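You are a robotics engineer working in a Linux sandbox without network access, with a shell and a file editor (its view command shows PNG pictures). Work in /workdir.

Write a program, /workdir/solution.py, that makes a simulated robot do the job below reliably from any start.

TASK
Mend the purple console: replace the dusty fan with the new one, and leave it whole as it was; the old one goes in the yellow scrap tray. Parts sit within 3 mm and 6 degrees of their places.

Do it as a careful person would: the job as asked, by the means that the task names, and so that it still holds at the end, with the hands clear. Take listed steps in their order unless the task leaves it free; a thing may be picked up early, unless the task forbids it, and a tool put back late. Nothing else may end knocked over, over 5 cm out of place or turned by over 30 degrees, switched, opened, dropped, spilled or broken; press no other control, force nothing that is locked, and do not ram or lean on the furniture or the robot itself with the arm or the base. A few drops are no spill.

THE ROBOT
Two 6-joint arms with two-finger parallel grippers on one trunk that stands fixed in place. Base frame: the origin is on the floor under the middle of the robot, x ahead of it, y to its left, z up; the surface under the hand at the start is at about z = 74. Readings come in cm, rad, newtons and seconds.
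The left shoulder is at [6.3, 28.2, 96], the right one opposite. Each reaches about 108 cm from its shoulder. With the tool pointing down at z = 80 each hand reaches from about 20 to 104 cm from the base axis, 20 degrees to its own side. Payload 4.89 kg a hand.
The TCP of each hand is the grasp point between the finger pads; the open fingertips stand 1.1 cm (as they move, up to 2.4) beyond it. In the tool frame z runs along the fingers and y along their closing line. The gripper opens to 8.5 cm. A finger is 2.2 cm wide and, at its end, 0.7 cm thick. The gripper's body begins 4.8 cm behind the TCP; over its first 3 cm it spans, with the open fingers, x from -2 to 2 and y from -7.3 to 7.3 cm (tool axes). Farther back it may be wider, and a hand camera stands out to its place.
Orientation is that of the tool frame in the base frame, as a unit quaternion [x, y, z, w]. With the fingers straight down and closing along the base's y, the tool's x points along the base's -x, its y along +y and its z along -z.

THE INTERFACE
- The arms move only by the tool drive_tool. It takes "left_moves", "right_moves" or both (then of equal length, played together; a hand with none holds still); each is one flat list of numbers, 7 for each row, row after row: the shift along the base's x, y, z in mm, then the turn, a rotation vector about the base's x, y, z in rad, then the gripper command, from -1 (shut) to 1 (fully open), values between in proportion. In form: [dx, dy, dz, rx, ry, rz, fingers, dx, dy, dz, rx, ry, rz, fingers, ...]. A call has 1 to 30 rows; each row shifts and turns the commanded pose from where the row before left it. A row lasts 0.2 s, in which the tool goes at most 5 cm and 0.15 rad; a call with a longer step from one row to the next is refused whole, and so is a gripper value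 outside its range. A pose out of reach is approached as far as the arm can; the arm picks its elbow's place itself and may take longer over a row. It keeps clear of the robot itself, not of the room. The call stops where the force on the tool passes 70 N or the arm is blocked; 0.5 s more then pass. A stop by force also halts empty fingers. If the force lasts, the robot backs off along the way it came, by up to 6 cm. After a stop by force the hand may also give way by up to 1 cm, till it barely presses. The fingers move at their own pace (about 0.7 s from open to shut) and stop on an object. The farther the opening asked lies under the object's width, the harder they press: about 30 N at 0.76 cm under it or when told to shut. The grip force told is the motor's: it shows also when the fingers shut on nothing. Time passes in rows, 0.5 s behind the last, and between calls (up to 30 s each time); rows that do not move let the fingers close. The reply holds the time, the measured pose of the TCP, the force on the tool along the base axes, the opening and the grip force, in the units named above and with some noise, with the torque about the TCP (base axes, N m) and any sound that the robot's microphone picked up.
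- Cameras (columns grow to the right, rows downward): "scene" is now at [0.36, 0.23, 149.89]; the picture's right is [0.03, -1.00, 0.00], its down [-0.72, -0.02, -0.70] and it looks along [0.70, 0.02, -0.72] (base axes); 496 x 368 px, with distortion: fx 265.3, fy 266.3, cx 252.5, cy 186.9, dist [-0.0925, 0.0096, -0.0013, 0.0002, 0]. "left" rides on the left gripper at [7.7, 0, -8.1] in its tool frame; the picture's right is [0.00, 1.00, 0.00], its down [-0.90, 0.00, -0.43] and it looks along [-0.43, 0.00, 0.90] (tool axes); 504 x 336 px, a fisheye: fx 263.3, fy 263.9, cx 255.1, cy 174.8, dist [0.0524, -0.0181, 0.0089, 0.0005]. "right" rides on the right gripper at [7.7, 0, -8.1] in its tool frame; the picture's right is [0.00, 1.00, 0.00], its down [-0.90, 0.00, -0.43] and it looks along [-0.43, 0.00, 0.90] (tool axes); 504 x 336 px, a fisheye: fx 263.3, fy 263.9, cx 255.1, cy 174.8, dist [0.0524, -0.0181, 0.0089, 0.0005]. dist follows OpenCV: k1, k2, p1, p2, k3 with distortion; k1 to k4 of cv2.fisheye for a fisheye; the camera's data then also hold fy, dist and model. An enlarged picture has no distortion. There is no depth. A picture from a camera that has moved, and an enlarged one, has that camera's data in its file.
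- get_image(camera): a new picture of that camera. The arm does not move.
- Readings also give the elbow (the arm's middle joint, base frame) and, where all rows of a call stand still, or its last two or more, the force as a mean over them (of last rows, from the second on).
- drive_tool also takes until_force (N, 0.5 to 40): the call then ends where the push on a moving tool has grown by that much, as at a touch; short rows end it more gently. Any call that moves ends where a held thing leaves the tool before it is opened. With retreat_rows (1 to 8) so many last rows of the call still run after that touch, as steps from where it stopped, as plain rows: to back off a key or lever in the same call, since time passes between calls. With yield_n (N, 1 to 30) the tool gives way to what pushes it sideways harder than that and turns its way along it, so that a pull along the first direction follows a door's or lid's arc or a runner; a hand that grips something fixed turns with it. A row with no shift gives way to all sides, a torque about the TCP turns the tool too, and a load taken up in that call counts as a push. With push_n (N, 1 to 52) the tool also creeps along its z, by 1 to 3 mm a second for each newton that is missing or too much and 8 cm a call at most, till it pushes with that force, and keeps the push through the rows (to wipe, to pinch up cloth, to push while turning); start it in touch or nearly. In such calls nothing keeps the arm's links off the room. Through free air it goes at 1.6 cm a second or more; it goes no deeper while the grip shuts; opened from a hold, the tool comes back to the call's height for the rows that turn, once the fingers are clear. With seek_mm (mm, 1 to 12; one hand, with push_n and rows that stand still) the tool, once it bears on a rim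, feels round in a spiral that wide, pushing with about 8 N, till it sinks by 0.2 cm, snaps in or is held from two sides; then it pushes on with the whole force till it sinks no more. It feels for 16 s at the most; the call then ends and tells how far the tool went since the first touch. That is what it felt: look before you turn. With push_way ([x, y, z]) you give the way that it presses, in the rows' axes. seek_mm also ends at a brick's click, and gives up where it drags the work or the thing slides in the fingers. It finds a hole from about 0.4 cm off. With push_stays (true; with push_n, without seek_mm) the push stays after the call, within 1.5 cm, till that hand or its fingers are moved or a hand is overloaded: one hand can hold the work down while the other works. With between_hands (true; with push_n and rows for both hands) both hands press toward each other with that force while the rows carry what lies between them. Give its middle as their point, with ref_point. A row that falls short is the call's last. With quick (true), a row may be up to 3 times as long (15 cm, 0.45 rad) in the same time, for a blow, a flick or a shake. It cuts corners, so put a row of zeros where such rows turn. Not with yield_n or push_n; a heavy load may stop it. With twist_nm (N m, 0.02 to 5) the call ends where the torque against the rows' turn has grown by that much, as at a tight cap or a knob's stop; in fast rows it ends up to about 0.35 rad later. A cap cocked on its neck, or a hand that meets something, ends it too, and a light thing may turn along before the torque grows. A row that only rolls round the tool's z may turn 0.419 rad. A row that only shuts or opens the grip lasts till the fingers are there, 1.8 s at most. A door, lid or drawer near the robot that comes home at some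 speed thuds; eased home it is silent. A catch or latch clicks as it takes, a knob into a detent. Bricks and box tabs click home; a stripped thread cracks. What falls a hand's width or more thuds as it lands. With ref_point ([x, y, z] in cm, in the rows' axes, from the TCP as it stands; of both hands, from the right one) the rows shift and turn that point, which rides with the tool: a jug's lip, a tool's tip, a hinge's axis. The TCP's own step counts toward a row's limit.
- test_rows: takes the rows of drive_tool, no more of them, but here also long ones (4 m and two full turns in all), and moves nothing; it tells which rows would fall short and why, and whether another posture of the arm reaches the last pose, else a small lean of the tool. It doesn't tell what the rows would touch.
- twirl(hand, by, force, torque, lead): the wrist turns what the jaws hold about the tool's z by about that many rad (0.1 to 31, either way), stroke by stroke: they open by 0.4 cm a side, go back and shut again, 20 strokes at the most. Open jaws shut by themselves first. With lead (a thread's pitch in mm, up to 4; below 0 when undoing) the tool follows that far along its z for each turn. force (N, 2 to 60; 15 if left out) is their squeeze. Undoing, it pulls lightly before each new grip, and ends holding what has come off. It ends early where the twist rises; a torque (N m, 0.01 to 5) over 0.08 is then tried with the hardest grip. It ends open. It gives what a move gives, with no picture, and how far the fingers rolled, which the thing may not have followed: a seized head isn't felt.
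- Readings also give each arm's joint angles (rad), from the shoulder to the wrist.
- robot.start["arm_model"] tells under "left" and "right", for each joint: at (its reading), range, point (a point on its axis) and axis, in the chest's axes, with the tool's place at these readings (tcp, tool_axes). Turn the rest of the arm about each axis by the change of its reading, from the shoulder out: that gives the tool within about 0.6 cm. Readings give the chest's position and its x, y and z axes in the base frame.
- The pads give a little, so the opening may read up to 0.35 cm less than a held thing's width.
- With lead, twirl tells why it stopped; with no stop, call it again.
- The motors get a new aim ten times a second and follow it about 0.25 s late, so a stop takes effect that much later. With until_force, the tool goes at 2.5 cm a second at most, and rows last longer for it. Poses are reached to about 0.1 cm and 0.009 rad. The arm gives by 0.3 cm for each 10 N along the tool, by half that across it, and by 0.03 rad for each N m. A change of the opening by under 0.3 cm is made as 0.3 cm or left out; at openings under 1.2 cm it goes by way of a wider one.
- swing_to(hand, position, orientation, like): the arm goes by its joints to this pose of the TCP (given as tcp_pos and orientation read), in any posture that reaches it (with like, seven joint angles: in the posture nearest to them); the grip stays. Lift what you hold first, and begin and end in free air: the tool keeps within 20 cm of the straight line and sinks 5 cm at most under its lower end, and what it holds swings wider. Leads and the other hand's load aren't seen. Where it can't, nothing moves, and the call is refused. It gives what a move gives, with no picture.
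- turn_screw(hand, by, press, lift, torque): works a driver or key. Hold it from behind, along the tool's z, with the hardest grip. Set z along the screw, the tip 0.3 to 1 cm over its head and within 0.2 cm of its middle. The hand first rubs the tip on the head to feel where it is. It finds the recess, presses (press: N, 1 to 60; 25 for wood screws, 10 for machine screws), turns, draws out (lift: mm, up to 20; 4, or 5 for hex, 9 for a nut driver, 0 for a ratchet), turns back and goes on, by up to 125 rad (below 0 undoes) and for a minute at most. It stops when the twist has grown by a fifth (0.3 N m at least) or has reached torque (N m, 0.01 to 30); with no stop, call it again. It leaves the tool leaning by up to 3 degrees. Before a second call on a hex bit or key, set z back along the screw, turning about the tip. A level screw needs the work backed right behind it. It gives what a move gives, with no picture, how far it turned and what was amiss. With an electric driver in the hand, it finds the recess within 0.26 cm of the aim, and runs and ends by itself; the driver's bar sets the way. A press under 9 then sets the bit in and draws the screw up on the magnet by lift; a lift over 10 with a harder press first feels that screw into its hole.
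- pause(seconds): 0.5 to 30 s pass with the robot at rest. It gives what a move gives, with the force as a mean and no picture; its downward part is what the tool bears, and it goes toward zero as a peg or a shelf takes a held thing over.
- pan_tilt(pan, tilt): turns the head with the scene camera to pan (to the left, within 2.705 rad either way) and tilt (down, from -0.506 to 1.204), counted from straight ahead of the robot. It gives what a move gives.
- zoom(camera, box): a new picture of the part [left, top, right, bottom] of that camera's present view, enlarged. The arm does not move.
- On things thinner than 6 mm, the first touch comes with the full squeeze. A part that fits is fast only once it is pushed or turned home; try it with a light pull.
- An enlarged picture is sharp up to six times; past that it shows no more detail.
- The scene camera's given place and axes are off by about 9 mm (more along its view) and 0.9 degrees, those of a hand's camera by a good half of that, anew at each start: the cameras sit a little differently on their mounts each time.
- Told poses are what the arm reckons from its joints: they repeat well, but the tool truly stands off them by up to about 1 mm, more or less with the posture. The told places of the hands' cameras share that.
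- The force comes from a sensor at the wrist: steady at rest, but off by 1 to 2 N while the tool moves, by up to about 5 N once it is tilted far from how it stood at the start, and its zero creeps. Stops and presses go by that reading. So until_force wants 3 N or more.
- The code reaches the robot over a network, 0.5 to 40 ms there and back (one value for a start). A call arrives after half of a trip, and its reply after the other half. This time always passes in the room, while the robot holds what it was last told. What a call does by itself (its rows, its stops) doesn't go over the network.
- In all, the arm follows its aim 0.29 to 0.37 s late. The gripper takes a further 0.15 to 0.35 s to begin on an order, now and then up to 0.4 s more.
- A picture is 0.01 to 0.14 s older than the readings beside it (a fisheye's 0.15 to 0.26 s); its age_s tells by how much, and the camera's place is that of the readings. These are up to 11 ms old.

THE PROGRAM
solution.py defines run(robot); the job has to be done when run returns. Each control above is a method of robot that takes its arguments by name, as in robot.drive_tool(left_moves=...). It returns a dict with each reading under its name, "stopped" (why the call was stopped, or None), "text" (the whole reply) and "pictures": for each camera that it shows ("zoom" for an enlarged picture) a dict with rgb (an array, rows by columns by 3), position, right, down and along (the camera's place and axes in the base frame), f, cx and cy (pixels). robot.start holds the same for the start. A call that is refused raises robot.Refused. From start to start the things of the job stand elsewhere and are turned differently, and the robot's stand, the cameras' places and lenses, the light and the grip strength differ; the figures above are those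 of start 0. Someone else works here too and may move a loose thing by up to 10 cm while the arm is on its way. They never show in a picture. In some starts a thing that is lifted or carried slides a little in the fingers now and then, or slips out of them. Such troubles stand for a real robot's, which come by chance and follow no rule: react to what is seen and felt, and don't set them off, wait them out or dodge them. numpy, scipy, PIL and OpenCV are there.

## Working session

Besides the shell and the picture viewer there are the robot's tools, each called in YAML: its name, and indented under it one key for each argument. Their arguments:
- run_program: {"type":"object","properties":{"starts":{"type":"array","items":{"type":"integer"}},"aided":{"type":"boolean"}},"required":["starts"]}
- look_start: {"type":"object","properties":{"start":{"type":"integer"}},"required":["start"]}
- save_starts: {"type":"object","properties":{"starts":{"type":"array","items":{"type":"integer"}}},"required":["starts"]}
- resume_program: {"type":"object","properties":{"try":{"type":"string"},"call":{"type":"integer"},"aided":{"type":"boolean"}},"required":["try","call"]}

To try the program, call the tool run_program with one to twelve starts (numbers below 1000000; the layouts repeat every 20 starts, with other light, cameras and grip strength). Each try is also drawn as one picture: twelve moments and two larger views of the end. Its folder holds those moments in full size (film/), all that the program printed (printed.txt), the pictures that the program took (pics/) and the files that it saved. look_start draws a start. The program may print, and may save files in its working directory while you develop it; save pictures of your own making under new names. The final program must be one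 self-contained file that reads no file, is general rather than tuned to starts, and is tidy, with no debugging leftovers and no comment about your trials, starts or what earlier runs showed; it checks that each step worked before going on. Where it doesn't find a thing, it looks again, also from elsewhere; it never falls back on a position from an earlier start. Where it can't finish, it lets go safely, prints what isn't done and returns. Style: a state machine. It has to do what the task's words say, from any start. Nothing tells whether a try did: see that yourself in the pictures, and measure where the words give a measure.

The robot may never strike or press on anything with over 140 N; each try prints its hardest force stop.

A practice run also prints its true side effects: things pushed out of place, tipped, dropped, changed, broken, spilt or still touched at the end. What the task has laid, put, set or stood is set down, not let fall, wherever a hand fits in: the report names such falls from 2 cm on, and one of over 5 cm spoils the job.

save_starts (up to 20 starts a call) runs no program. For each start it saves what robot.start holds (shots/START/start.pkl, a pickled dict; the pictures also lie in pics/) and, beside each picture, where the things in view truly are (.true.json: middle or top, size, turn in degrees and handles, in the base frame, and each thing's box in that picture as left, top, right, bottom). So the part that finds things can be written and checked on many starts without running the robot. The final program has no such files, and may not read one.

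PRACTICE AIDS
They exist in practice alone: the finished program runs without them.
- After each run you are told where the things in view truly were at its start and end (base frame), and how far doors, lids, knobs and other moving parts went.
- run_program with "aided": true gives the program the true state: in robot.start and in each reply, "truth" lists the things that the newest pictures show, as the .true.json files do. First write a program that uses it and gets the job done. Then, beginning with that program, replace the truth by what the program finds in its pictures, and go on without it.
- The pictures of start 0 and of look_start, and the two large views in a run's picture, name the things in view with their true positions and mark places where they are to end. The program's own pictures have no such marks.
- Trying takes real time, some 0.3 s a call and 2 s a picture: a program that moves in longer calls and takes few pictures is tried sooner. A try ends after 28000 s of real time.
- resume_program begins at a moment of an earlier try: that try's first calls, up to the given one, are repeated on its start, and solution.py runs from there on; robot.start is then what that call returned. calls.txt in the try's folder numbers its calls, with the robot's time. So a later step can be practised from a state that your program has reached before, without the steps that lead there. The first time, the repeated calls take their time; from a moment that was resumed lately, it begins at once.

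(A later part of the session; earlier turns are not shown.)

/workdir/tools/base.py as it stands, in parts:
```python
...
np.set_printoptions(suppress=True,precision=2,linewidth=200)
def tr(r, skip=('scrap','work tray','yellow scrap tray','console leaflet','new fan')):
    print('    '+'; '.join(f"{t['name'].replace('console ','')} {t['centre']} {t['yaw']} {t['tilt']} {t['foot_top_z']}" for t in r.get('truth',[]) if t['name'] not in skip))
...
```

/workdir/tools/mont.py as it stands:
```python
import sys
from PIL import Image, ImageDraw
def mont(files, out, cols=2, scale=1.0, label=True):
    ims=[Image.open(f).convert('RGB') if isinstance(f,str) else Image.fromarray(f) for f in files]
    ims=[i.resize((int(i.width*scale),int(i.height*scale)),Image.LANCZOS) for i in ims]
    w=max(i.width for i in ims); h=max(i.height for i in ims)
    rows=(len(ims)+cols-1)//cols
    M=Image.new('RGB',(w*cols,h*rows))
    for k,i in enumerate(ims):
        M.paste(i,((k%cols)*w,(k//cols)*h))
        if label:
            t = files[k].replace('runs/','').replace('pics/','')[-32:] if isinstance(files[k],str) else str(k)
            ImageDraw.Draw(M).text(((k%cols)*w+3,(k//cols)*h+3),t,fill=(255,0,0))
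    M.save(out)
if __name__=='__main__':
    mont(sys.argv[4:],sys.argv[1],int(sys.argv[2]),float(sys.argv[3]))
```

View /workdir/view/m.png

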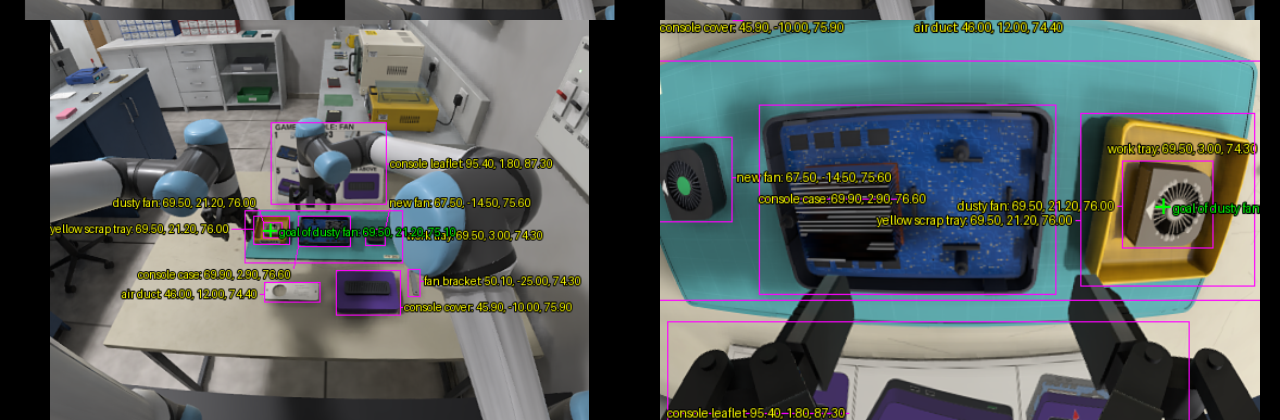

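```bash
cd /workdir
cat > src/a_geom.py <<'E'
"""Replace the fan of the purple console.

The right hand does the work and finds each part with its own camera, by fitting the part's edges to
enlarged pictures. The left hand only holds the case down while the cover is pulled off its clips.
The state machine that runs the job is the class Repair at the end.
"""
from enum import Enum, auto

import cv2
import numpy as np
from scipy.optimize import least_squares
from scipy.spatial.transform import Rotation

# -------------------------------------------------------------------------------------------------
# Poses: 4 x 4 matrices, lengths in cm. Boxes: (pose, low corner, high corner).
# -------------------------------------------------------------------------------------------------

DOWN = np.diag([-1.0, 1.0, -1.0, 1.0])  # fingers straight down, the hand camera on the -x side


def pose(x=0.0, y=0.0, z=0.0, yaw=0.0):
    """A level pose; yaw in degrees."""
    c, s = np.cos(np.radians(yaw)), np.sin(np.radians(yaw))
    return np.array([[c, -s, 0, x], [s, c, 0, y], [0, 0, 1, z], [0, 0, 0, 1.0]])


def rigid(shift=(0, 0, 0), turn=(0, 0, 0)):
    """A pose from a shift and a rotation vector."""
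    T = np.eye(4)
    T[:3, :3] = Rotation.from_rotvec(turn).as_matrix()
    T[:3, 3] = shift
    return T


def inverse(T):
    U = np.eye(4)
    U[:3, :3] = T[:3, :3].T
    U[:3, 3] = -T[:3, :3].T @ T[:3, 3]
    return U


def carried(T, points):
    return np.asarray(points) @ T[:3, :3].T + T[:3, 3]


def raised(T, dz):
    return pose(z=dz) @ T


def turn_of(T):
    return Rotation.from_matrix(T[:3, :3]).as_rotvec()


def yaw_of(T):
    return np.degrees(np.arctan2(T[1, 0] - T[0, 1], T[0, 0] + T[1, 1]))


def levelled(T, z):
    return pose(T[0, 3], T[1, 3], z, yaw_of(T))


def wrapped(degrees, middle=0.0, period=360.0):
    """The equivalent angle that lies nearest to middle."""
    return middle + (degrees - middle + period / 2) % period - period / 2


def close(A, B, distance, degrees):
    D = inverse(A) @ B
    return np.linalg.norm(D[:3, 3]) < distance and np.degrees(np.linalg.norm(turn_of(D))) < degrees


def over(points, box, margin=0.0):
    """Which points lie over or under a box that is widened by margin."""
    T, low, high = box
    xy = carried(inverse(T), points)[..., :2]
    return np.all((xy > low[:2] - margin) & (xy < high[:2] + margin), axis=-1)


def headroom(points, boxes, margin):
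    """For each point, its height over the highest of the boxes there."""
    tops = [np.where(over(points, box, margin), box[0][2, 3] + box[2][2], -np.inf) for box in boxes]
    return points[:, 2] - np.max(tops, axis=0)
E
cat > src/b_shapes.py <<'E'


# -------------------------------------------------------------------------------------------------
# Shapes. A shape's frame is the middle of its underside, with the axes of the console's case:
# y runs along the case, from the heat sink to the fan.
# -------------------------------------------------------------------------------------------------

SPACING = 0.25  # of the points along an edge


def rectangle(hx, hy, radius, far_radius=None):
    """Points and outward normals of a rounded rectangle; far_radius is that of its +y corners."""
    far_radius = radius if far_radius is None else far_radius
    corners = [(1, 1, far_radius), (-1, 1, far_radius), (-1, -1, radius), (1, -1, radius)]
    points, normals = [], []
    for k, (sx, sy, r) in enumerate(corners):
        middle = np.array([sx * (hx - r), sy * (hy - r)])
        for t in fractions(r * np.pi / 2):
            normals.append([np.cos((k + t) * np.pi / 2), np.sin((k + t) * np.pi / 2)])
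            points.append(middle + r * np.array(normals[-1]))
        tx, ty, tr = corners[(k + 1) % 4]
        out = np.array([np.cos((k + 1) * np.pi / 2), np.sin((k + 1) * np.pi / 2)])
        a, b = middle + r * out, np.array([tx * (hx - tr), ty * (hy - tr)]) + tr * out
        for t in fractions(np.linalg.norm(b - a)):
            points.append(a + t * (b - a))
            normals.append(out)
    return np.array(points), np.array(normals)


def fractions(length):
    n = int(round(length / SPACING))
    return (np.arange(n) + 0.5) / max(n, 1)


def rings(radius, *middles):
    angles = np.linspace(0, 2 * np.pi, max(12, int(2 * np.pi * radius / SPACING)), endpoint=False)
    normals = np.c_[np.cos(angles), np.sin(angles)]
    return np.vstack([radius * normals + m for m in middles]), np.tile(normals, (len(middles), 1))


def lines(*ends):
    points, normals = [], []
    for a, b in np.array(ends, float):
        length = np.linalg.norm(b - a)
        for t in np.linspace(0.2, 0.8, max(4, int(length / SPACING / 2))):
            points.append(a + t * (b - a))
            normals.append(np.array([b[1] - a[1], a[0] - b[0]]) / length)
    return np.array(points), np.array(normals)


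class Shape:
    """The edges by which a thing is recognised.

    Each edge is (outline, height, foot). One with a foot is a wall that goes down to that height
    and shows its lower edge too, where it faces the camera. The first edge bounds the top face.
    The shape repeats after a turn by period; after a turn by one of look_alikes it nearly does.
    """

    def __init__(self, size, edges, period=360, look_alikes=()):
        self.size, self.period, self.look_alikes = np.array(size, float), period, look_alikes
        self.face = edges[0][1]
        points, normals, twins, groups = [], [], [], []
        for k, ((xy, normal), height, foot) in enumerate(edges):
            for z, twin in [(height, height)] if foot is None else [(height, foot), (foot, height)]:
                points.append(np.c_[xy, np.full(len(xy), z)])
                normals.append(np.c_[normal, np.zeros(len(xy))])
                twins.append(np.full(len(xy), twin - z))
                groups.append(2 * k + (len(xy) > 60) * (np.abs(normal[:, 0]) > 0.707))
        self.points, self.normals = np.vstack(points), np.vstack(normals)
        self.tangents = np.cross([0.0, 0.0, 1.0], self.normals)
        self.to_twin, self.groups = np.concatenate(twins), np.concatenate(groups)
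        self.radius = np.linalg.norm(self.size[:2]) / 2

    def box(self, T):
        return T, self.size * (-0.5, -0.5, 0), self.size * (0.5, 0.5, 1)

    def corners(self, T, margin=0.0):
        hx, hy = self.size[:2] / 2 + margin
        return carried(T, [(x, y, z) for x in (-hx, hx) for y in (-hy, hy) for z in (0, self.face)])

    def underside(self, T):
        xs, ys = (np.linspace(-side / 2, side / 2, int(side) + 1) for side in self.size[:2])
        return carried(T, [(x, y, 0.0) for x in xs for y in ys])

    def offset(self, A, B):
        """How far the corners lie apart at two poses."""
        return np.linalg.norm(self.corners(A) - self.corners(B), axis=1).max()


CASE = Shape((12.6, 17.6, 1.8), [
    (rectangle(6.3, 8.8, 1.23), 1.8, 0.0),
    (rectangle(6.02, 8.52, 0.95), 1.8, None)], period=180)
COVER = Shape((12.6, 17.6, 3.87), [
    (rectangle(6.3, 8.8, 1.23), 2.75, 0.0),
    (rectangle(2.12, 6.52, 0.86), 3.87, 2.75)], period=180)
DUCT = Shape((5.8, 16.0, 0.9), [
    (rectangle(2.9, 8.0, 0.6), 0.9, 0.0),
    (rings(2.09, (0, 3.6)), 0.9, None),
    (rings(0.3, (0, -7.24), (0, 7.24)), 0.9, None),
    (lines(*[((x, -5.6), (x, -0.4)) for x in (-1.89, -1.71, 1.71, 1.89)]), 0.9, None)], look_alikes=(180,))
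BRACKET = Shape((8.8, 1.6, 0.7), [
    (rectangle(4.4, 0.8, 0.5), 0.7, 0.0),
    (rings(0.28, (-3.7, 0), (3.7, 0)), 0.7, None)], period=180)
FAN = Shape((5.6, 5.6, 1.8), [
    (rectangle(2.8, 2.8, 0.05, 1.4), 1.8, 0.0),
    (rings(2.0, (0, 0)), 1.8, None),
    (rings(0.76, (0, 0)), 1.8, None),
    (lines(((0, -2.73), (0.7, -2.1)), ((-0.7, -2.1), (0, -2.73))), 1.8, None)], look_alikes=(90, 180, 270))
TRAY = Shape((11.2, 11.2, 2.6), [(rectangle(5.58, 5.58, 0.6), 2.6, 0.0)], period=90)
MAT = Shape((23.0, 52.0, 0.7), [(rectangle(11.5, 26.0, 0.5), 0.7, None)], period=180)
E
cat > src/c_view.py <<'E'


# -------------------------------------------------------------------------------------------------
# Pictures, and how shapes are found in them
# -------------------------------------------------------------------------------------------------

FAINT = 0.012  # the relative change of colour per pixel from which on it counts as an edge


def camera_pose(picture):
    axes = np.array([picture["right"], picture["down"], picture["along"]], float).T
    return rigid(picture["position"], Rotation.from_matrix(axes).as_rotvec())


def sample(image, pixels):
    """The image's values at these (column, row) places, of any leading shape."""
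    flat = np.asarray(pixels, np.float32).reshape(-1, 2)
    rows = len(flat) // 1024 + 1
    grid = np.zeros((rows * 1024, 2), np.float32)
    grid[:len(flat)] = flat
    values = cv2.remap(image, grid.reshape(rows, 1024, 2), None, cv2.INTER_LINEAR,
                       borderMode=cv2.BORDER_REPLICATE)
    return values.reshape(rows * 1024, -1)[:len(flat)].reshape(*np.shape(pixels)[:-1], image.shape[2])


def doubled(directions):
    """Unit vectors at twice the angle, so that opposite directions become the same."""
    x, y = directions[..., 0], directions[..., 1]
    return np.stack([x * x - y * y, 2 * x * y], axis=-1)


def edge_field(image):
    """The doubled direction across the edge at each pixel; its length nears 1 on a clear edge."""
    level = cv2.GaussianBlur(image.mean(axis=2), (0, 0), 1.5)[..., None] + 30.0
    gx, gy = (cv2.Sobel(image, cv2.CV_32F, dx, 1 - dx) / (8.0 * level) for dx in (1, 0))
    xx, yy, xy = (cv2.GaussianBlur((a * b).sum(axis=2), (0, 0), 0.7) for a, b in ((gx, gx), (gy, gy), (gx, gy)))
    return np.dstack([xx - yy, 2 * xy]) / (xx + yy + 4 * FAINT ** 2)[..., None]


class View:
    """An enlarged, hence undistorted, picture and the place that it was taken from."""

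    def __init__(self, picture, mount):
        self.smooth = cv2.GaussianBlur(np.asarray(picture["rgb"], np.float32), (0, 0), 0.9)
        self.field = edge_field(self.smooth)
        self.f, self.centre = picture["f"], np.array([picture["cx"], picture["cy"]])
        self.told = camera_pose(picture)
        self.camera = self.told @ mount
        self.blinds = []  # the boxes that hide what lies behind them

    def project(self, points):
        local = (np.asarray(points) - self.camera[:3, 3]) @ self.camera[:3, :3]
        return self.f * local[..., :2] / np.maximum(local[..., 2:], 0.1) + self.centre

    def in_frame(self, pixels):
        return np.all((pixels > 3) & (pixels < np.array(self.smooth.shape[1::-1]) - 4), axis=-1)

    def shows(self, points):
        seen = self.in_frame(self.project(points))
        for T, low, high in self.blinds:
            U = inverse(T)
            eye = carried(U, self.camera[:3, 3])
            rays = carried(U, points) - eye
            rays[np.abs(rays) < 1e-9] = 1e-9
            a, b = (low - eye) / rays, (high - eye) / rays
            enter, leave = np.minimum(a, b).max(-1), np.maximum(a, b).min(-1)
            seen &= ~((enter < leave) & (enter < 0.98) & (leave > 0.0))
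        return seen

    def edges(self, shape, T):
        """The points of the shape's edges, their pixels, and the directions along and across them."""
        points = carried(T, shape.points)
        pixels = self.project(points)
        along = self.project(points + 0.01 * shape.tangents @ T[:3, :3].T) - pixels
        along /= np.linalg.norm(along, axis=1, keepdims=True) + 1e-12
        return points, pixels, along, np.c_[along[:, 1], -along[:, 0]]

    def colour(self, T, spots):
        return np.median(sample(self.smooth, self.project(carried(T, spots))), axis=0)

    def plan(self, middle, radius, density):
        """The level plane round middle as seen from above: its points, their colours, which are seen."""
        span = np.arange(-int(radius * density), int(radius * density) + 1) / density
        points = np.stack([*np.meshgrid(span, span), np.zeros((len(span),) * 2)], axis=-1) + middle
        pixels = self.project(points)
        shrink = self.f / np.linalg.norm(middle - self.camera[:3, 3]) / density
        image = cv2.GaussianBlur(self.smooth, (0, 0), max(0.3, 0.4 * shrink))
        return points, sample(image, pixels), self.in_frame(pixels)


class Match:
    """A shape's visible edge points in a view, each paired with the best edge within reach pixels."""

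    def __init__(self, view, shape, T, reach):
        points, pixels, along, across = view.edges(shape, T)
        facing = np.sum((view.camera[:3, 3] - points) * (shape.normals @ T[:3, :3].T), axis=1) > 0
        twins = view.project(points + np.outer(shape.to_twin, T[:3, 2]))
        wall = np.abs(np.sum((twins - pixels) * across, axis=1))
        blurred_together = facing & (wall < 4.0) & ((shape.to_twin > 0) | (wall > 0.8))
        keep = view.shows(points) & (facing | (shape.to_twin <= 0)) & ~blurred_together
        self.points, self.across = shape.points[keep], across[keep]

        steps = np.arange(-reach - 1.5, reach + 1.51, 0.5)
        spots = pixels[keep][:, None] + steps[:, None] * self.across[:, None]
        strip = np.mean([sample(view.smooth, spots + k * along[keep][:, None]) for k in range(-2, 3)], axis=0)
        slope = np.linalg.norm(strip[:, 4:] - strip[:, :-4], axis=2) / 2
        level = np.mean(strip[:, 5:-1] + strip[:, 1:-5], axis=2) / 2
        inner, steps = slope[:, 1:-1], steps[3:-3]
        contrast = inner / (level + 30.0) * ((inner >= slope[:, :-2]) & (inner > slope[:, 2:]))
        merit = contrast / (contrast + 0.05) * np.exp(-0.5 * (steps / (0.7 * reach)) ** 2)
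        rows, best = np.arange(len(merit)), merit.argmax(axis=1)
        before, here, after = (slope[rows, best + k] for k in range(3))
        nudge = np.clip(0.25 * (before - after) / np.minimum(before - 2 * here + after, -1e-6), -0.25, 0.25)
        self.found = pixels[keep] + (steps[best] + nudge)[:, None] * self.across
        self.firmness = np.clip((contrast[rows, best] - FAINT) / 0.05, 0.0, 1.0)

    def errors(self, view, T):
        return np.sum((view.project(carried(T, self.points)) - self.found) * self.across, axis=1)


def fit(view, shape, guess, spread, pivot=None, reaches=(10, 7, 5, 3, 2, 2)):
    """The shape's pose near a guess; spread holds the likely shifts and turns in pivot's axes."""
    pivot = guess @ pose(z=shape.face) if pivot is None else pivot
    rest, stiffness, q = inverse(pivot) @ guess, np.asarray(spread, float) ** -2, np.zeros(6)

    def place(q):
        return pivot @ rigid(q[:3], q[3:]) @ rest

    for reach in reaches:
        match = Match(view, shape, place(q), reach)
        errors = match.errors(view, place(q))
        slopes = np.array([(match.errors(view, place(q + 1e-4 * e)) - errors) / 1e-4 for e in np.eye(6)]).T
        step = np.zeros(6)
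        for _ in range(5):
            misfit = (errors + slopes @ step) / (0.3 * reach)
            weights = match.firmness / (1.0 + misfit ** 2) ** 2 / (0.3 * reach) ** 2
            normal = slopes.T @ (weights[:, None] * slopes) + np.diag(stiffness)
            step = -np.linalg.solve(normal, slopes.T @ (weights * errors) + stiffness * q)
        q += step
    return place(q)


def agreement(view, shape, T):
    """How well the picture bears out the shape's upper edges, from 0 to 1; the worst edge counts most."""
    points, pixels, _, across = view.edges(shape, T)
    upper = shape.to_twin <= 0
    seen = view.shows(points) & upper
    if seen.sum() < 0.4 * upper.sum() or T[2, 2] < 0.8:
        return 0.0
    match = np.sum(sample(view.field, pixels) * doubled(across), axis=1)
    groups = [seen & (shape.groups == g) for g in np.unique(shape.groups)]
    means = [match[group].mean() for group in groups if group.sum() >= 6]
    return (np.mean(means) + np.min(means)) / 2


def candidates(view, shape, guess, radius, heights, density=4):
    """Rough level poses at which the shape's top face may lie within radius of a guess, best first."""
    on_face = shape.points[:, 2] == shape.face
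    half = int(np.ceil(shape.radius * density)) + 1
    yaws = np.linspace(0, shape.period, int(np.radians(shape.period) * shape.radius / 0.5), endpoint=False)
    templates = []
    for yaw in yaws:
        T, template = pose(yaw=yaw), np.zeros((2 * half + 1, 2 * half + 1, 2), np.float32)
        columns, rows = np.round(carried(T, shape.points[on_face])[:, :2] * density + half).astype(int).T
        np.add.at(template, (rows, columns), doubled(carried(T, shape.normals[on_face])) / on_face.sum())
        templates.append(template)
    found = []
    for z in heights:
        middle = np.array([guess[0, 3], guess[1, 3], z + shape.face])
        points, image, seen = view.plan(middle, radius + half / density, 2 * density)
        field = cv2.GaussianBlur(edge_field(image) * seen[..., None], (0, 0), 1.2)[::2, ::2].copy()
        for yaw, template in zip(yaws, templates):
            scores = cv2.matchTemplate(field, template, cv2.TM_CCORR)
            for _ in range(3):
                _, score, _, (column, row) = cv2.minMaxLoc(scores)
                x, y, _ = points[2 * (row + half), 2 * (column + half)]
                found.append((score, x, y, z, yaw))
                cv2.circle(scores, (column, row), 2 * density, -1.0, -1)
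    return [pose(*place) for _, *place in sorted(found, reverse=True)[:400]]


def mount_from(sightings, T, z_spread):
    """The hand camera's true place on its mount and the level pose, near T, of the cover that it saw.

    Each sighting is a view and the cover's pose as fitted to that view alone.
    Also gives the misfit that is left, in pixels.
    """
    marks = []
    for view, seen_at in sightings:
        points = COVER.points[view.shows(carried(seen_at, COVER.points)) & (COVER.to_twin <= 0)][::4]
        marks.append((view, points, view.project(carried(seen_at, points))))
    spread = np.array([0.6, 0.6, 1.2, 0.015, 0.015, 0.015, 5.0, 5.0, z_spread, 20.0])

    def errors(q):
        mount, cover, misses = rigid(q[:3], q[3:6]), T @ pose(*q[6:]), []
        for view, points, pixels in marks:
            local = carried(inverse(view.told @ mount) @ cover, points)
            misses.append((view.f * local[:, :2] / local[:, 2:] + view.centre - pixels).ravel())
        return np.concatenate([q / spread] + misses)

    q = least_squares(errors, np.zeros(10), x_scale=spread).x
    return rigid(q[:3], q[3:6]), T @ pose(*q[6:]), np.sqrt(np.mean(errors(q)[10:] ** 2))
E
cat > src/d_things.py <<'E'


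# -------------------------------------------------------------------------------------------------
# The things of the job
# -------------------------------------------------------------------------------------------------


def purple(r, g, b):
    return (r > 1.1 * g) & (b > 1.25 * g + 3)


def teal(r, g, b):
    return (g > 1.3 * r + 5) & (b > 1.2 * r + 5) & (g > 0.75 * b)


def yellow(r, g, b):
    return (r > 1.7 * b + 10) & (g > 1.4 * b + 5)


def green(r, g, b):
    return (g > 1.25 * r + 5) & (g > 1.15 * b + 3)


def blue(r, g, b):
    return (b > 1.1 * r) & (b > 1.05 * g)


def pale(r, g, b):
    return (max(r, g, b) < 1.55 * min(r, g, b)) & (g > 25)


def spots(xs, ys, z):
    return np.array([(x, y, z) for x in xs for y in ys], float)


def walls(size, thickness):
    hx, hy, z = size[0] / 2, size[1] / 2, size[2]
    return [((-hx, -hy, 0), (thickness - hx, hy, z)), ((hx - thickness, -hy, 0), (hx, hy, z)),
            ((-hx, -hy, 0), (hx, thickness - hy, z)), ((-hx, hy - thickness, 0), (hx, hy, z))]


def post(x, y, radius, height):
    return (x - radius, y - radius, 0), (x + radius, y + radius, height)


class Thing:
    """Something to be found by its shape, and by a colour that shows at some spots on it."""

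    def __init__(self, name, shape, colour, colour_spots, solids=None):
        self.name, self.shape, self.colour, self.colour_spots = name, shape, colour, colour_spots
        self.solids = np.array(solids or [shape.box(None)[1:]], float)
        self.holder = self.relative = None
        self.trusted = False  # whether it is taken to be where the hand camera last saw it

    @property
    def pose(self):
        return self.relative if self.holder is None else self.holder.pose @ self.relative

    def put(self, T, holder=None):
        """Note the thing's pose, and the case or tray with which it moves."""
        self.holder, self.relative = holder, T if holder is None else inverse(holder.pose) @ T

    def boxes(self):
        return [] if self.relative is None else [(self.pose, low, high) for low, high in self.solids]

    def covers(self, T, margin=0.0):
        return self.relative is not None and bool(over(T[:3, 3], self.shape.box(self.pose), margin))

    def has_its_colour(self, view, T):
        return bool(self.colour(*view.colour(T, self.colour_spots)))


class Part(Thing):
    """A thing that is handled.

    seat is its pose in the case, and clipped says that it snaps in there. Each of grips is
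    (x, y, yaw) of the tool in the part's frame, best first; the fingertips then end at the height
    tips over its underside, and width apart. It is laid aside this far to the left of the case.
    """

    def __init__(self, name, shape, colour, colour_spots, seat, width, tips, grips, aside, clipped=False):
        super().__init__(name, shape, colour, colour_spots)
        self.seat, self.width, self.tips, self.grips, self.aside = seat, width, tips, grips, aside
        self.clipped = self.fast = clipped


def make_case():
    board, heat_sink = ((-6.0, -8.5, 0), (6.0, 8.5, 0.6)), ((-2.8, -6.5, 0), (2.8, -0.3, 3.1))
    solids = walls(CASE.size, 0.5) + [board, heat_sink]
    for side in (-1, 1):
        solids += [post(3.7 * side, 3.6, 0.4, 2.4), post(3.7 * side, 3.6, 0.2, 3.0),
                   post(0.0, 7.24 * side, 0.4, 3.2), post(0.0, 7.24 * side, 0.2, 3.9)]
    return Thing("case", CASE, blue, spots((-5.0, -3.3, 3.3, 5.0), (-7.2, 0.3, 1.2, 6.0, 7.0), 0.6), solids)


def make_tray():
    solids = walls(TRAY.size, 0.4) + [((-5.6, -5.6, 0), (5.6, 5.6, TRAY_FLOOR))]
    return Thing("scrap tray", TRAY, yellow, spots((-4.5, 0, 4.5), (-4.5, 4.5), 1.5), solids)


def make_fan(name, hub_colour):
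    # The first grip keeps the fingers off the bracket's posts, which stand beside the fan's middle.
    grips = [(0, -2.0, 90), (0, -1.0, 90), (0, 0, 90), (0, 0, 0), (-1.2, 0, 0), (1.2, 0, 0), (0, 1.0, 90)]
    return Part(name, FAN, hub_colour, spots((-0.25, 0.25), (-0.25, 0.25), 1.8),
                seat=pose(0, 3.6, 0.6), width=5.6, tips=0.95, grips=grips, aside=-6.0)


def make_bracket():
    return Part("fan bracket", BRACKET, pale, spots((-2.5, -1, 0, 1, 2.5), (0,), 0.7),
                seat=pose(0, 3.6, 2.4), width=1.6, tips=0.17,
                grips=[(x, 0, 0) for x in (0, -1.2, 1.2, -2.4, 2.4, -3.4, 3.4)], aside=0.0, clipped=True)


def make_duct():
    return Part("air duct", DUCT, pale, spots((-2.3, 2.3), (-6, -3, 0, 6.5), 0.9),
                seat=pose(0, 0, 3.2), width=5.8, tips=0.16,
                grips=[(0, y, 90) for y in (0, -1.5, 1.5, -3, 3, -5, 5)], aside=13.0)


def make_cover():
    return Part("cover", COVER, purple, spots((-5, -4, 4, 5), (-6, -2, 2, 6), 2.75),
                seat=pose(0, 0, 1.8), width=4.24, tips=3.0,
                grips=[(0, y, 90) for y in (0, -2.5, 2.5)], aside=-19.0, clipped=True)


TRAY_FLOOR = 0.4
LYING = (1.0, 1.0, 0.08, 0.003, 0.003, 0.2)  # spreads for fit: level, at a known height
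LOOSE = (1.0, 1.0, 0.7, 0.12, 0.12, 0.2)  # anyhow
GRIPPED = (0.6, 0.15, 0.5, 0.008, 0.15, 0.03)  # between the pads, in the tool's axes
CONVINCING = 0.5  # the agreement from which on a shape counts as seen


def best_of(view, thing, poses):
    """Of these poses, the one that the picture bears out best, or None if it bears out none."""
    rated = [(agreement(view, thing.shape, T), T) for T in poses if thing.has_its_colour(view, T)]
    rating, T = max(rated, key=lambda pair: pair[0], default=(0.0, None))
    return T if rating > CONVINCING else None


def recognise(view, thing, guess, radius, heights):
    """The thing's pose: at the guess, or else within radius of it and near one of these heights."""
    shape = thing.shape

    def refined(rough):
        T = fit(view, shape, fit(view, shape, rough, LYING, reaches=(12, 8)), LOOSE)
        return [T] + [fit(view, shape, T @ pose(yaw=yaw), LOOSE, reaches=(4, 3, 2)) for yaw in shape.look_alikes]

    T = best_of(view, thing, refined(guess))
    if T is None:
        starts = []
        for rough in candidates(view, shape, guess, radius, heights):
            fresh = all(shape.offset(rough, other) > 1.3 for other in starts)
            if len(starts) < 8 and fresh and thing.has_its_colour(view, rough):
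                starts.append(rough)
        T = best_of(view, thing, [T for rough in starts for T in refined(rough)])
    if T is None:
        return None
    return T @ pose(yaw=wrapped(yaw_of(T), yaw_of(guess), shape.period) - yaw_of(T))


def recognise_gripped(view, part, tool, held):
    """The part's pose in the tool's frame: as it was held, or as it has slid between the pads."""
    slides = [rigid((x, 0, z), (0, turn, 0)) for x in (-0.7, 0, 0.7) for z in (0, 0.6) for turn in (-0.15, 0, 0.15)]
    for tries in ([np.eye(4)], slides):
        T = best_of(view, part, [fit(view, part.shape, tool @ slide @ held, GRIPPED, tool) for slide in tries])
        if T is not None:
            return inverse(tool) @ T
    return None


def largest_patch(points, mask):
    """The x and y of the points in the largest patch of a plan's mask, or None."""
    count, labels, stats, _ = cv2.connectedComponentsWithStats(mask.astype(np.uint8))
    if count < 2:
        return None
    return points[labels == 1 + stats[1:, cv2.CC_STAT_AREA].argmax()][:, :2].astype(np.float32)


def patch_pose(patch, z):
    """The level pose of the smallest rectangle round a patch, y along its length, and its sides."""
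    (x, y), (a, b), angle = cv2.minAreaRect(patch)
    return pose(x, y, z, wrapped(angle + 90 * (a > b), 0, 180)), sorted((a, b))
E
```

```text
(no output)
```

```bash
cd /workdir && cat > tools/dev.py <<'E'
import sys,pickle,glob,json,os,time
import numpy as np, cv2
np.set_printoptions(suppress=True,precision=3,linewidth=200)
sys.path.insert(0,'/workdir/tools')
from mont import mont
for f in sorted(glob.glob('/workdir/src/[a-z]_*.py')): exec(compile(open(f).read(),f,'exec'))
def fingers0(tool,gap):
    tip=np.interp(gap,[0,4,6,8.5],[2.42,2.26,1.9,1.1]); h=gap/2
    b=[(tool,np.array([-3,-8,-20]),np.array([3,8,-4.6]))]
    for s in (1,-1):
        lo,hi=sorted((s*(h-0.05),s*(h+1.5)));b.append((tool,np.array([-1.25,lo,tip-4]),np.array([1.25,hi,tip+.1])))
        lo,hi=sorted((s*(h-0.05),s*8));b.append((tool,np.array([-2,lo,-6]),np.array([2,hi,tip-3.4])))
    return b
def load0(f,mount=np.eye(4),gap=8.5):
    d=pickle.load(open(f,'rb')); T=np.eye(4); T[:3,:3]=Rotation.from_quat(d['quat']).as_matrix(); T[:3,3]=d['pos']
    v=View(d['pic'],mount); v.blinds=fingers0(T,gap); v.tool=T; v.truth={t['name']:t for t in d['truth'] or []}; v.rgb=np.asarray(d['pic']['rgb'],np.float32)
    return v
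def draw(v,items,scale=1.5,gain=1.0):
    im=cv2.resize(np.clip(v.rgb*gain,0,255).astype(np.uint8),None,fx=scale,fy=scale,interpolation=cv2.INTER_CUBIC)
    for sh,T in items:
        if T is None: continue
        m=Match(v,sh,T,2.5); h=(np.abs(m.errors(v,T))<1)&(m.firmness>0.1)
        for p,k in zip(v.project(carried(T,m.points)),h):
            cv2.circle(im,tuple(np.round(((p+.5)*scale-.5)*16).astype(int)),int(16*0.6*scale),(0,255,0) if k else (255,0,0),-1,cv2.LINE_AA,4)
    return im
def ortho(v,T,z,hx,hy,res=60):
    xs=np.arange(-hx,hx,1/res); ys=np.arange(-hy,hy,1/res)
    X,Y=np.meshgrid(xs,ys,indexing='ij')
    P=carried(T,np.stack([X,Y,np.full_like(X,z)],-1))
    return sample(v.rgb,v.project(P))
def grid(im,hx,hy,res=60,gain=1):
    im=np.clip(im*gain,0,255).astype(np.uint8).copy()
    for x in range(-int(hx),int(hx)+1):
        for y in range(-int(hy),int(hy)+1):
            cv2.drawMarker(im,(int(round((y+hy)*res)),int(round((x+hx)*res))),(255,0,0) if x and y else (255,255,0),cv2.MARKER_CROSS,7,1)
    return im
def ps(T):
    if T is None: return 'None'
    r=np.degrees(turn_of(pose(yaw=-yaw_of(T))@T))
    return f'({T[0,3]:.2f} {T[1,3]:.2f} {T[2,3]:.2f} y{yaw_of(T):.1f} t{r[0]:.1f},{r[1]:.1f})'
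def groups(view,shape,T):
    points,pixels,_,across=view.edges(shape,T); seen=view.shows(points)&(shape.to_twin<=0)
    m=np.sum(sample(view.field,pixels)*doubled(across),axis=1)
    return ' '.join(f'{g}:{m[seen&(shape.groups==g)].mean():.2f}' for g in np.unique(shape.groups) if (seen&(shape.groups==g)).sum()>=6)
E
cat > /tmp/a.py <<'E'
exec(open('/workdir/tools/dev.py').read())
M=rigid((0.052,0.446,0.252),(0.003,0.005,0.001))
case,duct,br,old,tray,cover=make_case(),make_duct(),make_bracket(),make_fan('old',pale),make_tray(),make_cover()
C=pose(69.95,3,74.7); case.put(C)
ims=[]
for f,gap,things in [('runs/011_start0/p1z.pkl',8.5,[duct,case]),('runs/011_start0/p2z.pkl',8.5,[duct,case]),('runs/012_start0/d0.pkl',7.2,[duct,case]),('runs/012_start0/b0.pkl',3.5,[br,case]),('runs/012_start0/f0.pkl',8.5,[old,case]),('runs/013_start0/d0.pkl',6.8,[old,case])]:
    v=load0(f,M,gap); it=[]; base=list(v.blinds)
    for th in things:
        g=C@th.seat if th is not case else C
        v.blinds=base+([things[0].shape.box(it[0][1])] if it else case.boxes())
        for off in (pose(0.2,0.1),pose(3,-2,0,20)):
            t=time.time(); T=recognise(v,th,off[:3,3][0]*0+pose(*off[:2,3])@g@pose(yaw=yaw_of(off)),6,[g[2,3]+k for k in(-1,0,1)])
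            print(f[-10:],th.name,ps(T),'%.2fs'%(time.time()-t), groups(v,th.shape,T) if T is not None else '', v.colour(g,th.colour_spots))
        it.append((th.shape,T if T is not None else g))
    ims.append(draw(v,it,1.25))
mont(ims,'view/m.png',3)
E
python3 /tmp/a.py
```

```text
t0/p1z.pkl air duct (69.94 3.04 77.86 y-0.3 t0.0,0.0) 0.08s 0:0.99 1:0.98 2:0.97 4:0.92 6:0.94 [198.982 195.632 188.998]
t0/p1z.pkl air duct (69.94 3.04 77.86 y-0.3 t0.0,0.0) 1.60s 0:0.99 1:0.98 2:0.97 4:0.92 6:0.94 [198.982 195.632 188.998]
t0/p1z.pkl case (70.13 3.09 74.48 y0.2 t0.7,2.2) 0.04s 0:0.86 1:0.97 2:0.73 3:0.88 [39.216 56.312 88.128]
t0/p1z.pkl case (69.95 3.08 74.62 y-0.2 t0.0,0.1) 1.04s 0:0.90 1:0.95 2:0.79 3:0.98 [39.216 56.312 88.128]
t0/p2z.pkl air duct (70.00 3.03 77.87 y-0.0 t-0.0,0.1) 0.06s 0:0.99 1:0.98 2:0.93 4:0.92 6:0.94 [165.179 164.228 158.473]
t0/p2z.pkl air duct (70.00 3.03 77.87 y-0.0 t-0.0,0.1) 1.35s 0:0.99 1:0.98 2:0.93 4:0.92 6:0.94 [165.179 164.228 158.473]
t0/p2z.pkl case (70.01 3.06 74.64 y0.0 t0.2,0.0) 0.04s 0:0.90 1:0.97 2:0.96 3:0.95 [32.891 48.283 79.002]
t0/p2z.pkl case (69.77 2.91 75.00 y0.1 t0.2,-0.6) 1.09s 0:0.65 1:0.59 2:0.86 3:0.96 [32.891 48.283 79.002]
rt0/d0.pkl air duct (69.90 3.03 77.92 y-0.0 t0.0,0.1) 0.07s 0:1.00 1:0.93 2:0.88 4:0.94 6:0.93 [182.239 180.406 174.442]
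rt0/d0.pkl air duct (69.90 3.03 77.92 y-0.0 t0.0,0.1) 1.44s 0:1.00 1:0.93 2:0.88 4:0.94 6:0.93 [182.239 180.406 174.442]
rt0/d0.pkl case (70.20 3.06 74.69 y-0.1 t-0.1,0.1) 0.05s 0:0.77 1:0.50 2:0.70 3:0.59 [132.957 137.545 150.519]
rt0/d0.pkl case (69.98 3.22 74.69 y-2.4 t-1.5,-2.4) 1.00s 0:0.63 1:0.66 2:0.65 3:0.74 [132.957 137.545 150.519]
rt0/b0.pkl fan bracket (69.93 6.67 77.36 y-0.0 t0.3,2.0) 0.04s 0:0.96 1:0.98 2:0.95 [131.409 131.883 134.746]
rt0/b0.pkl fan bracket (69.93 6.67 77.36 y-0.0 t0.2,2.0) 0.48s 0:0.96 1:0.98 2:0.95 [131.409 131.883 134.746]
rt0/b0.pkl case (70.25 3.07 74.70 y0.0 t-0.0,0.4) 0.05s 0:0.94 1:0.65 2:0.78 3:0.87 [31.53  52.898 89.392]
rt0/b0.pkl case (69.96 3.07 74.72 y0.0 t0.1,0.3) 1.13s 0:0.96 1:0.96 2:0.80 3:0.97 [31.53  52.898 89.392]
rt0/f0.pkl old (70.01 6.77 75.22 y0.2 t0.2,-0.0) 0.08s 0:0.95 1:0.96 2:0.69 4:0.97 6:0.97 [174.957 167.238 155.618]
rt0/f0.pkl old (69.90 6.76 75.36 y0.4 t0.2,2.7) 1.01s 0:0.94 1:0.97 2:0.71 4:0.97 6:0.97 [174.957 167.238 155.618]
rt0/f0.pkl case (70.04 3.16 74.68 y0.2 t0.2,0.4) 0.04s 0:0.96 1:0.98 2:0.80 3:0.95 [ 44.891  68.045 113.234]
rt0/f0.pkl case (70.04 3.16 74.68 y0.2 t0.2,0.4) 1.23s 0:0.96 1:0.98 2:0.80 3:0.95 [ 44.891  68.045 113.234]
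rt0/d0.pkl old (69.87 6.69 75.20 y0.1 t0.1,0.1) 0.08s 0:0.98 1:0.86 2:0.58 4:0.91 6:0.98 [172.772 165.024 153.841]
rt0/d0.pkl old (69.87 6.69 75.20 y0.1 t0.1,0.1) 1.17s 0:0.98 1:0.86 2:0.59 4:0.91 6:0.98 [172.772 165.024 153.841]
rt0/d0.pkl case (70.20 3.02 74.69 y0.1 t0.0,0.1) 0.05s 0:0.81 1:0.42 2:0.79 3:0.46 [ 69.166  85.469 125.427]
rt0/d0.pkl case (69.92 3.00 74.70 y0.1 t0.1,0.2) 1.19s 0:0.81 1:0.97 2:0.81 3:0.86 [ 69.166  85.469 125.427]
```

View /workdir/view/m.png

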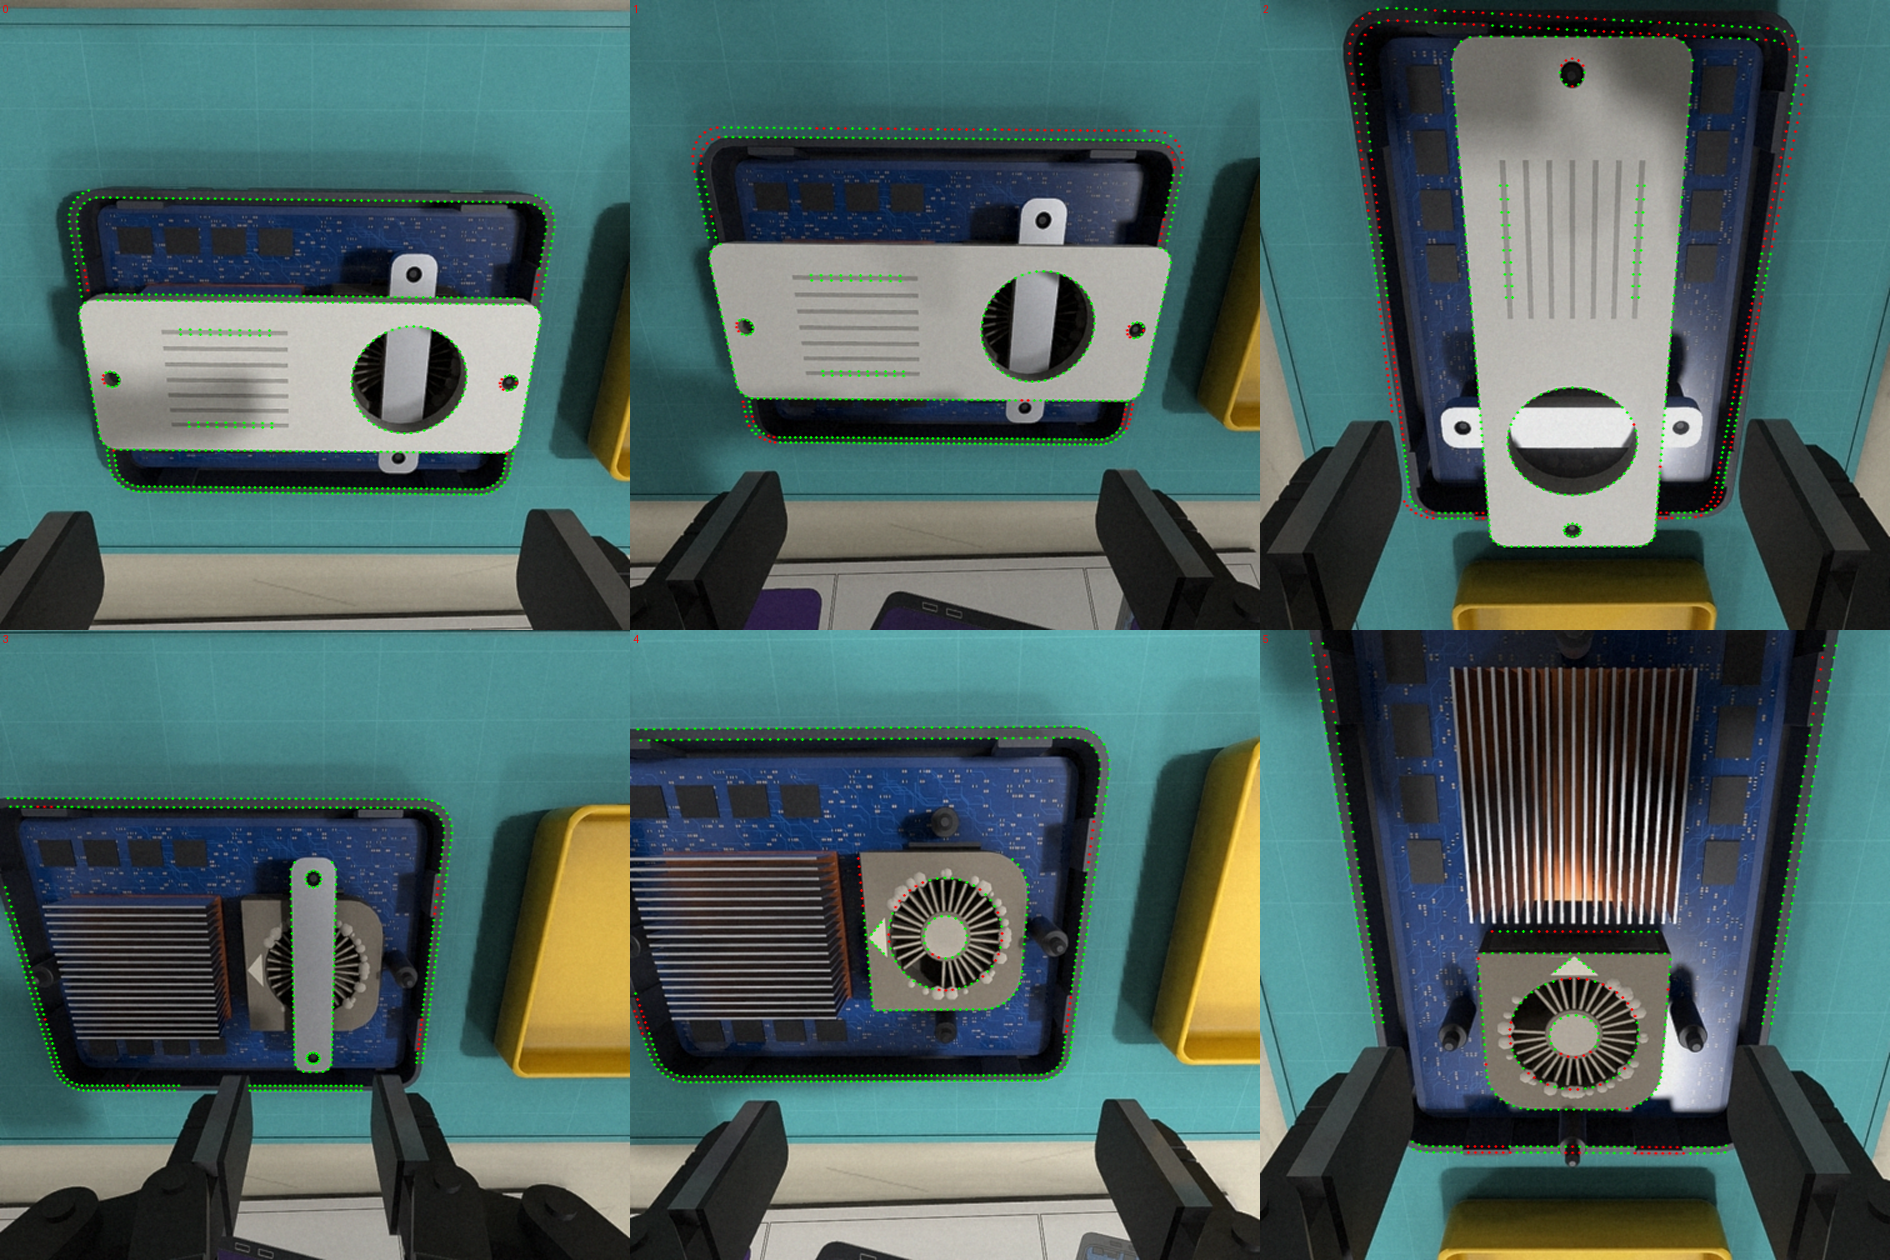

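```bash
cd /workdir && python3 - <<'E'
import re
s=open('src/c_view.py').read()
s=s.replace("""        self.points, self.across = shape.points[keep], across[keep]
""","""        self.points, self.groups, self.across = shape.points[keep], shape.groups[keep], across[keep]
""")
old=s[s.index("def fit(view"):s.index("def agreement")]
new='''def fit(view, shape, guess, spread, pivot=None, reaches=(10, 7, 5, 3, 2, 2)):
    """The shape's pose near a guess; spread holds the likely shifts and turns in pivot's axes.

    Blur makes bright things look larger, so each group of edges may also move outward as a whole.
    """
    pivot = guess @ pose(z=shape.face) if pivot is None else pivot
    rest, groups = inverse(pivot) @ guess, np.unique(shape.groups)
    stiffness = np.concatenate([spread, np.full(len(groups), 0.4)]) ** -2.0
    q = np.zeros(len(stiffness))

    def place(q):
        return pivot @ rigid(q[:3], q[3:6]) @ rest

    for reach in reaches:
        match = Match(view, shape, place(q), reach)
        errors = match.errors(view, place(q))
        slopes = np.array([(match.errors(view, place(q[:6] + 1e-4 * e)) - errors) / 1e-4 for e in np.eye(6)]).T
        slopes = np.hstack([slopes, match.groups[:, None] == groups])
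        errors, step = errors + slopes[:, 6:] @ q[6:], np.zeros(len(q))
        for _ in range(5):
            misfit = (errors + slopes @ step) / (0.3 * reach)
            weights = match.firmness / (1.0 + misfit ** 2) ** 2 / (0.5 * reach) ** 2
            normal = slopes.T @ (weights[:, None] * slopes) + np.diag(stiffness)
            step = -np.linalg.solve(normal, slopes.T @ (weights * errors) + stiffness * q)
        q += step
    return place(q)


'''
s=s.replace(old,new)
open('src/c_view.py','w').write(s)
s=open('src/b_shapes.py').read()
s=s.replace("groups.append(2 * k + (len(xy) > 60) * (np.abs(normal[:, 0]) > 0.707))","groups.append(4 * k + 2 * (twin > z) + (len(xy) > 60) * (np.abs(normal[:, 0]) > 0.707))")
s=s.replace("""    The shape repeats after a turn by period; after a turn by one of look_alikes it nearly does.
""","""    The shape repeats after a turn by period, and nearly does after each move in look_alikes.
""")
s=s.replace("""    (rectangle(6.02, 8.52, 0.95), 1.8, None)], period=180)""","""    (rectangle(6.02, 8.52, 0.95), 1.8, None)],
    period=180, look_alikes=[pose(x, y) for x in (-0.28, 0, 0.28) for y in (-0.28, 0, 0.28)])""")
s=s.replace(", 0.9, None)], look_alikes=(180,))",", 0.9, None)],\n    look_alikes=[pose(yaw=180)])")
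s=s.replace(", 1.8, None)], look_alikes=(90, 180, 270))",", 1.8, None)],\n    look_alikes=[pose(yaw=yaw) for yaw in (90, 180, 270)])")
open('src/b_shapes.py','w').write(s)
s=open('src/d_things.py').read()
old=s[s.index("def recognise(view"):s.index("def recognise_gripped")]
new='''def recognise(view, thing, guess, radius, heights, spread):
    """The thing's pose: at the guess, or else within radius of it and near one of these heights."""
    shape = thing.shape

    def refined(rough):
        T = fit(view, shape, fit(view, shape, rough, LYING, reaches=(12, 8)), spread)
        return [T] + [fit(view, shape, T @ move, spread, reaches=(3, 3, 2, 2)) for move in shape.look_alikes]

    T = best_of(view, thing, refined(guess))
    if T is None or agreement(view, shape, T) < CERTAIN:
        starts = []
        for rough in candidates(view, shape, guess, radius, heights):
            fresh = all(shape.offset(rough, other) > 0.9 for other in starts)
            if len(starts) < 8 and fresh and thing.has_its_colour(view, rough):
                starts.append(rough)
        T = best_of(view, thing, [T for rough in [guess] + starts for T in refined(rough)])
    if T is None:
        return None
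    return T @ pose(yaw=wrapped(yaw_of(T), yaw_of(guess), shape.period) - yaw_of(T))


'''
s=s.replace(old,new)
s=s.replace("CONVINCING = 0.5  # the agreement from which on a shape counts as seen","CONVINCING, CERTAIN = 0.5, 0.7  # agreements from which on a shape counts as seen, and no better is sought")
open('src/d_things.py','w').write(s)
E
sed -i 's/for k in(-1,0,1)\])/for k in((0,) if th is case else (-1,0,1))],LYING if th is case else LOOSE)/' /tmp/a.py && python3 /tmp/a.py
```

```text
t0/p1z.pkl air duct (69.94 3.04 77.86 y-0.2 t0.1,0.2) 0.09s 0:0.99 1:0.99 4:0.97 8:0.92 12:0.94 [198.982 195.632 188.998]
t0/p1z.pkl air duct (69.94 3.04 77.86 y-0.2 t0.1,0.2) 1.76s 0:0.99 1:0.99 4:0.97 8:0.92 12:0.94 [198.982 195.632 188.998]
t0/p1z.pkl case (69.95 3.08 74.62 y-0.2 t0.0,0.1) 0.18s 0:0.90 1:0.95 4:0.79 5:0.98 [39.216 56.312 88.128]
t0/p1z.pkl case (69.95 3.08 74.62 y-0.2 t0.0,0.1) 2.33s 0:0.90 1:0.95 4:0.79 5:0.98 [39.216 56.312 88.128]
t0/p2z.pkl air duct (70.00 3.03 77.87 y-0.0 t-0.0,0.0) 0.08s 0:0.99 1:0.98 4:0.93 8:0.92 12:0.94 [165.179 164.228 158.473]
t0/p2z.pkl air duct (70.00 3.03 77.87 y-0.0 t-0.0,0.0) 1.51s 0:0.99 1:0.98 4:0.93 8:0.92 12:0.94 [165.179 164.228 158.473]
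t0/p2z.pkl case (70.01 3.07 74.64 y0.0 t0.1,0.0) 0.20s 0:0.91 1:0.97 4:0.96 5:0.95 [32.891 48.283 79.002]
t0/p2z.pkl case (70.01 3.07 74.64 y0.0 t0.1,0.0) 2.64s 0:0.90 1:0.97 4:0.96 5:0.95 [32.891 48.283 79.002]
rt0/d0.pkl air duct (69.90 3.03 77.91 y-0.0 t0.0,0.1) 0.09s 0:1.00 1:0.93 4:0.88 8:0.94 12:0.93 [182.239 180.406 174.442]
rt0/d0.pkl air duct (69.90 3.03 77.91 y-0.0 t0.0,0.2) 1.75s 0:1.00 1:0.93 4:0.88 8:0.94 12:0.93 [182.239 180.406 174.442]
rt0/d0.pkl case (69.91 3.06 74.68 y-0.0 t-0.0,0.1) 0.26s 0:0.88 1:0.96 4:0.75 5:0.84 [132.957 137.545 150.519]
rt0/d0.pkl case (69.94 3.23 74.53 y2.8 t-0.0,0.0) 2.48s 0:0.61 1:0.66 4:0.63 5:0.59 [132.957 137.545 150.519]
rt0/b0.pkl fan bracket (69.96 6.67 77.22 y-0.0 t-0.0,0.7) 0.03s 0:0.97 1:0.98 4:0.95 [131.409 131.883 134.746]
rt0/b0.pkl fan bracket (69.98 6.67 77.14 y-0.0 t0.0,-0.1) 0.46s 0:0.97 1:0.98 4:0.95 [131.409 131.883 134.746]
rt0/b0.pkl case (69.97 3.07 74.70 y0.0 t0.0,0.1) 0.21s 0:0.96 1:0.97 4:0.80 5:0.97 [31.53  52.898 89.392]
rt0/b0.pkl case (69.97 3.07 74.69 y0.0 t0.0,0.1) 2.14s 0:0.96 1:0.97 4:0.80 5:0.97 [31.53  52.898 89.392]
rt0/f0.pkl old (70.01 6.76 75.23 y0.2 t0.1,-0.1) 0.10s 0:0.95 1:0.96 4:0.69 8:0.97 12:0.97 [174.957 167.238 155.618]
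rt0/f0.pkl old (70.01 6.76 75.23 y0.2 t0.1,-0.1) 1.23s 0:0.95 1:0.96 4:0.69 8:0.97 12:0.97 [174.957 167.238 155.618]
rt0/f0.pkl case (70.04 3.17 74.66 y0.2 t0.2,0.2) 0.21s 0:0.96 1:0.98 4:0.80 5:0.95 [ 44.891  68.045 113.234]
rt0/f0.pkl case (70.04 3.17 74.66 y0.2 t0.2,0.2) 2.26s 0:0.96 1:0.98 4:0.80 5:0.95 [ 44.891  68.045 113.234]
rt0/d0.pkl old (69.87 6.70 75.18 y0.2 t0.2,0.0) 0.09s 0:0.98 1:0.86 4:0.59 8:0.91 12:0.98 [172.772 165.024 153.841]
rt0/d0.pkl old (69.88 6.70 75.18 y0.2 t0.2,0.0) 1.24s 0:0.98 1:0.86 4:0.59 8:0.91 12:0.98 [172.772 165.024 153.841]
rt0/d0.pkl case (69.92 3.01 74.70 y0.1 t0.0,0.1) 0.20s 0:0.81 1:0.97 4:0.81 5:0.86 [ 69.166  85.469 125.427]
rt0/d0.pkl case (69.92 3.01 74.70 y0.1 t0.0,0.1) 2.31s 0:0.81 1:0.97 4:0.81 5:0.86 [ 69.166  85.469 125.427]
```

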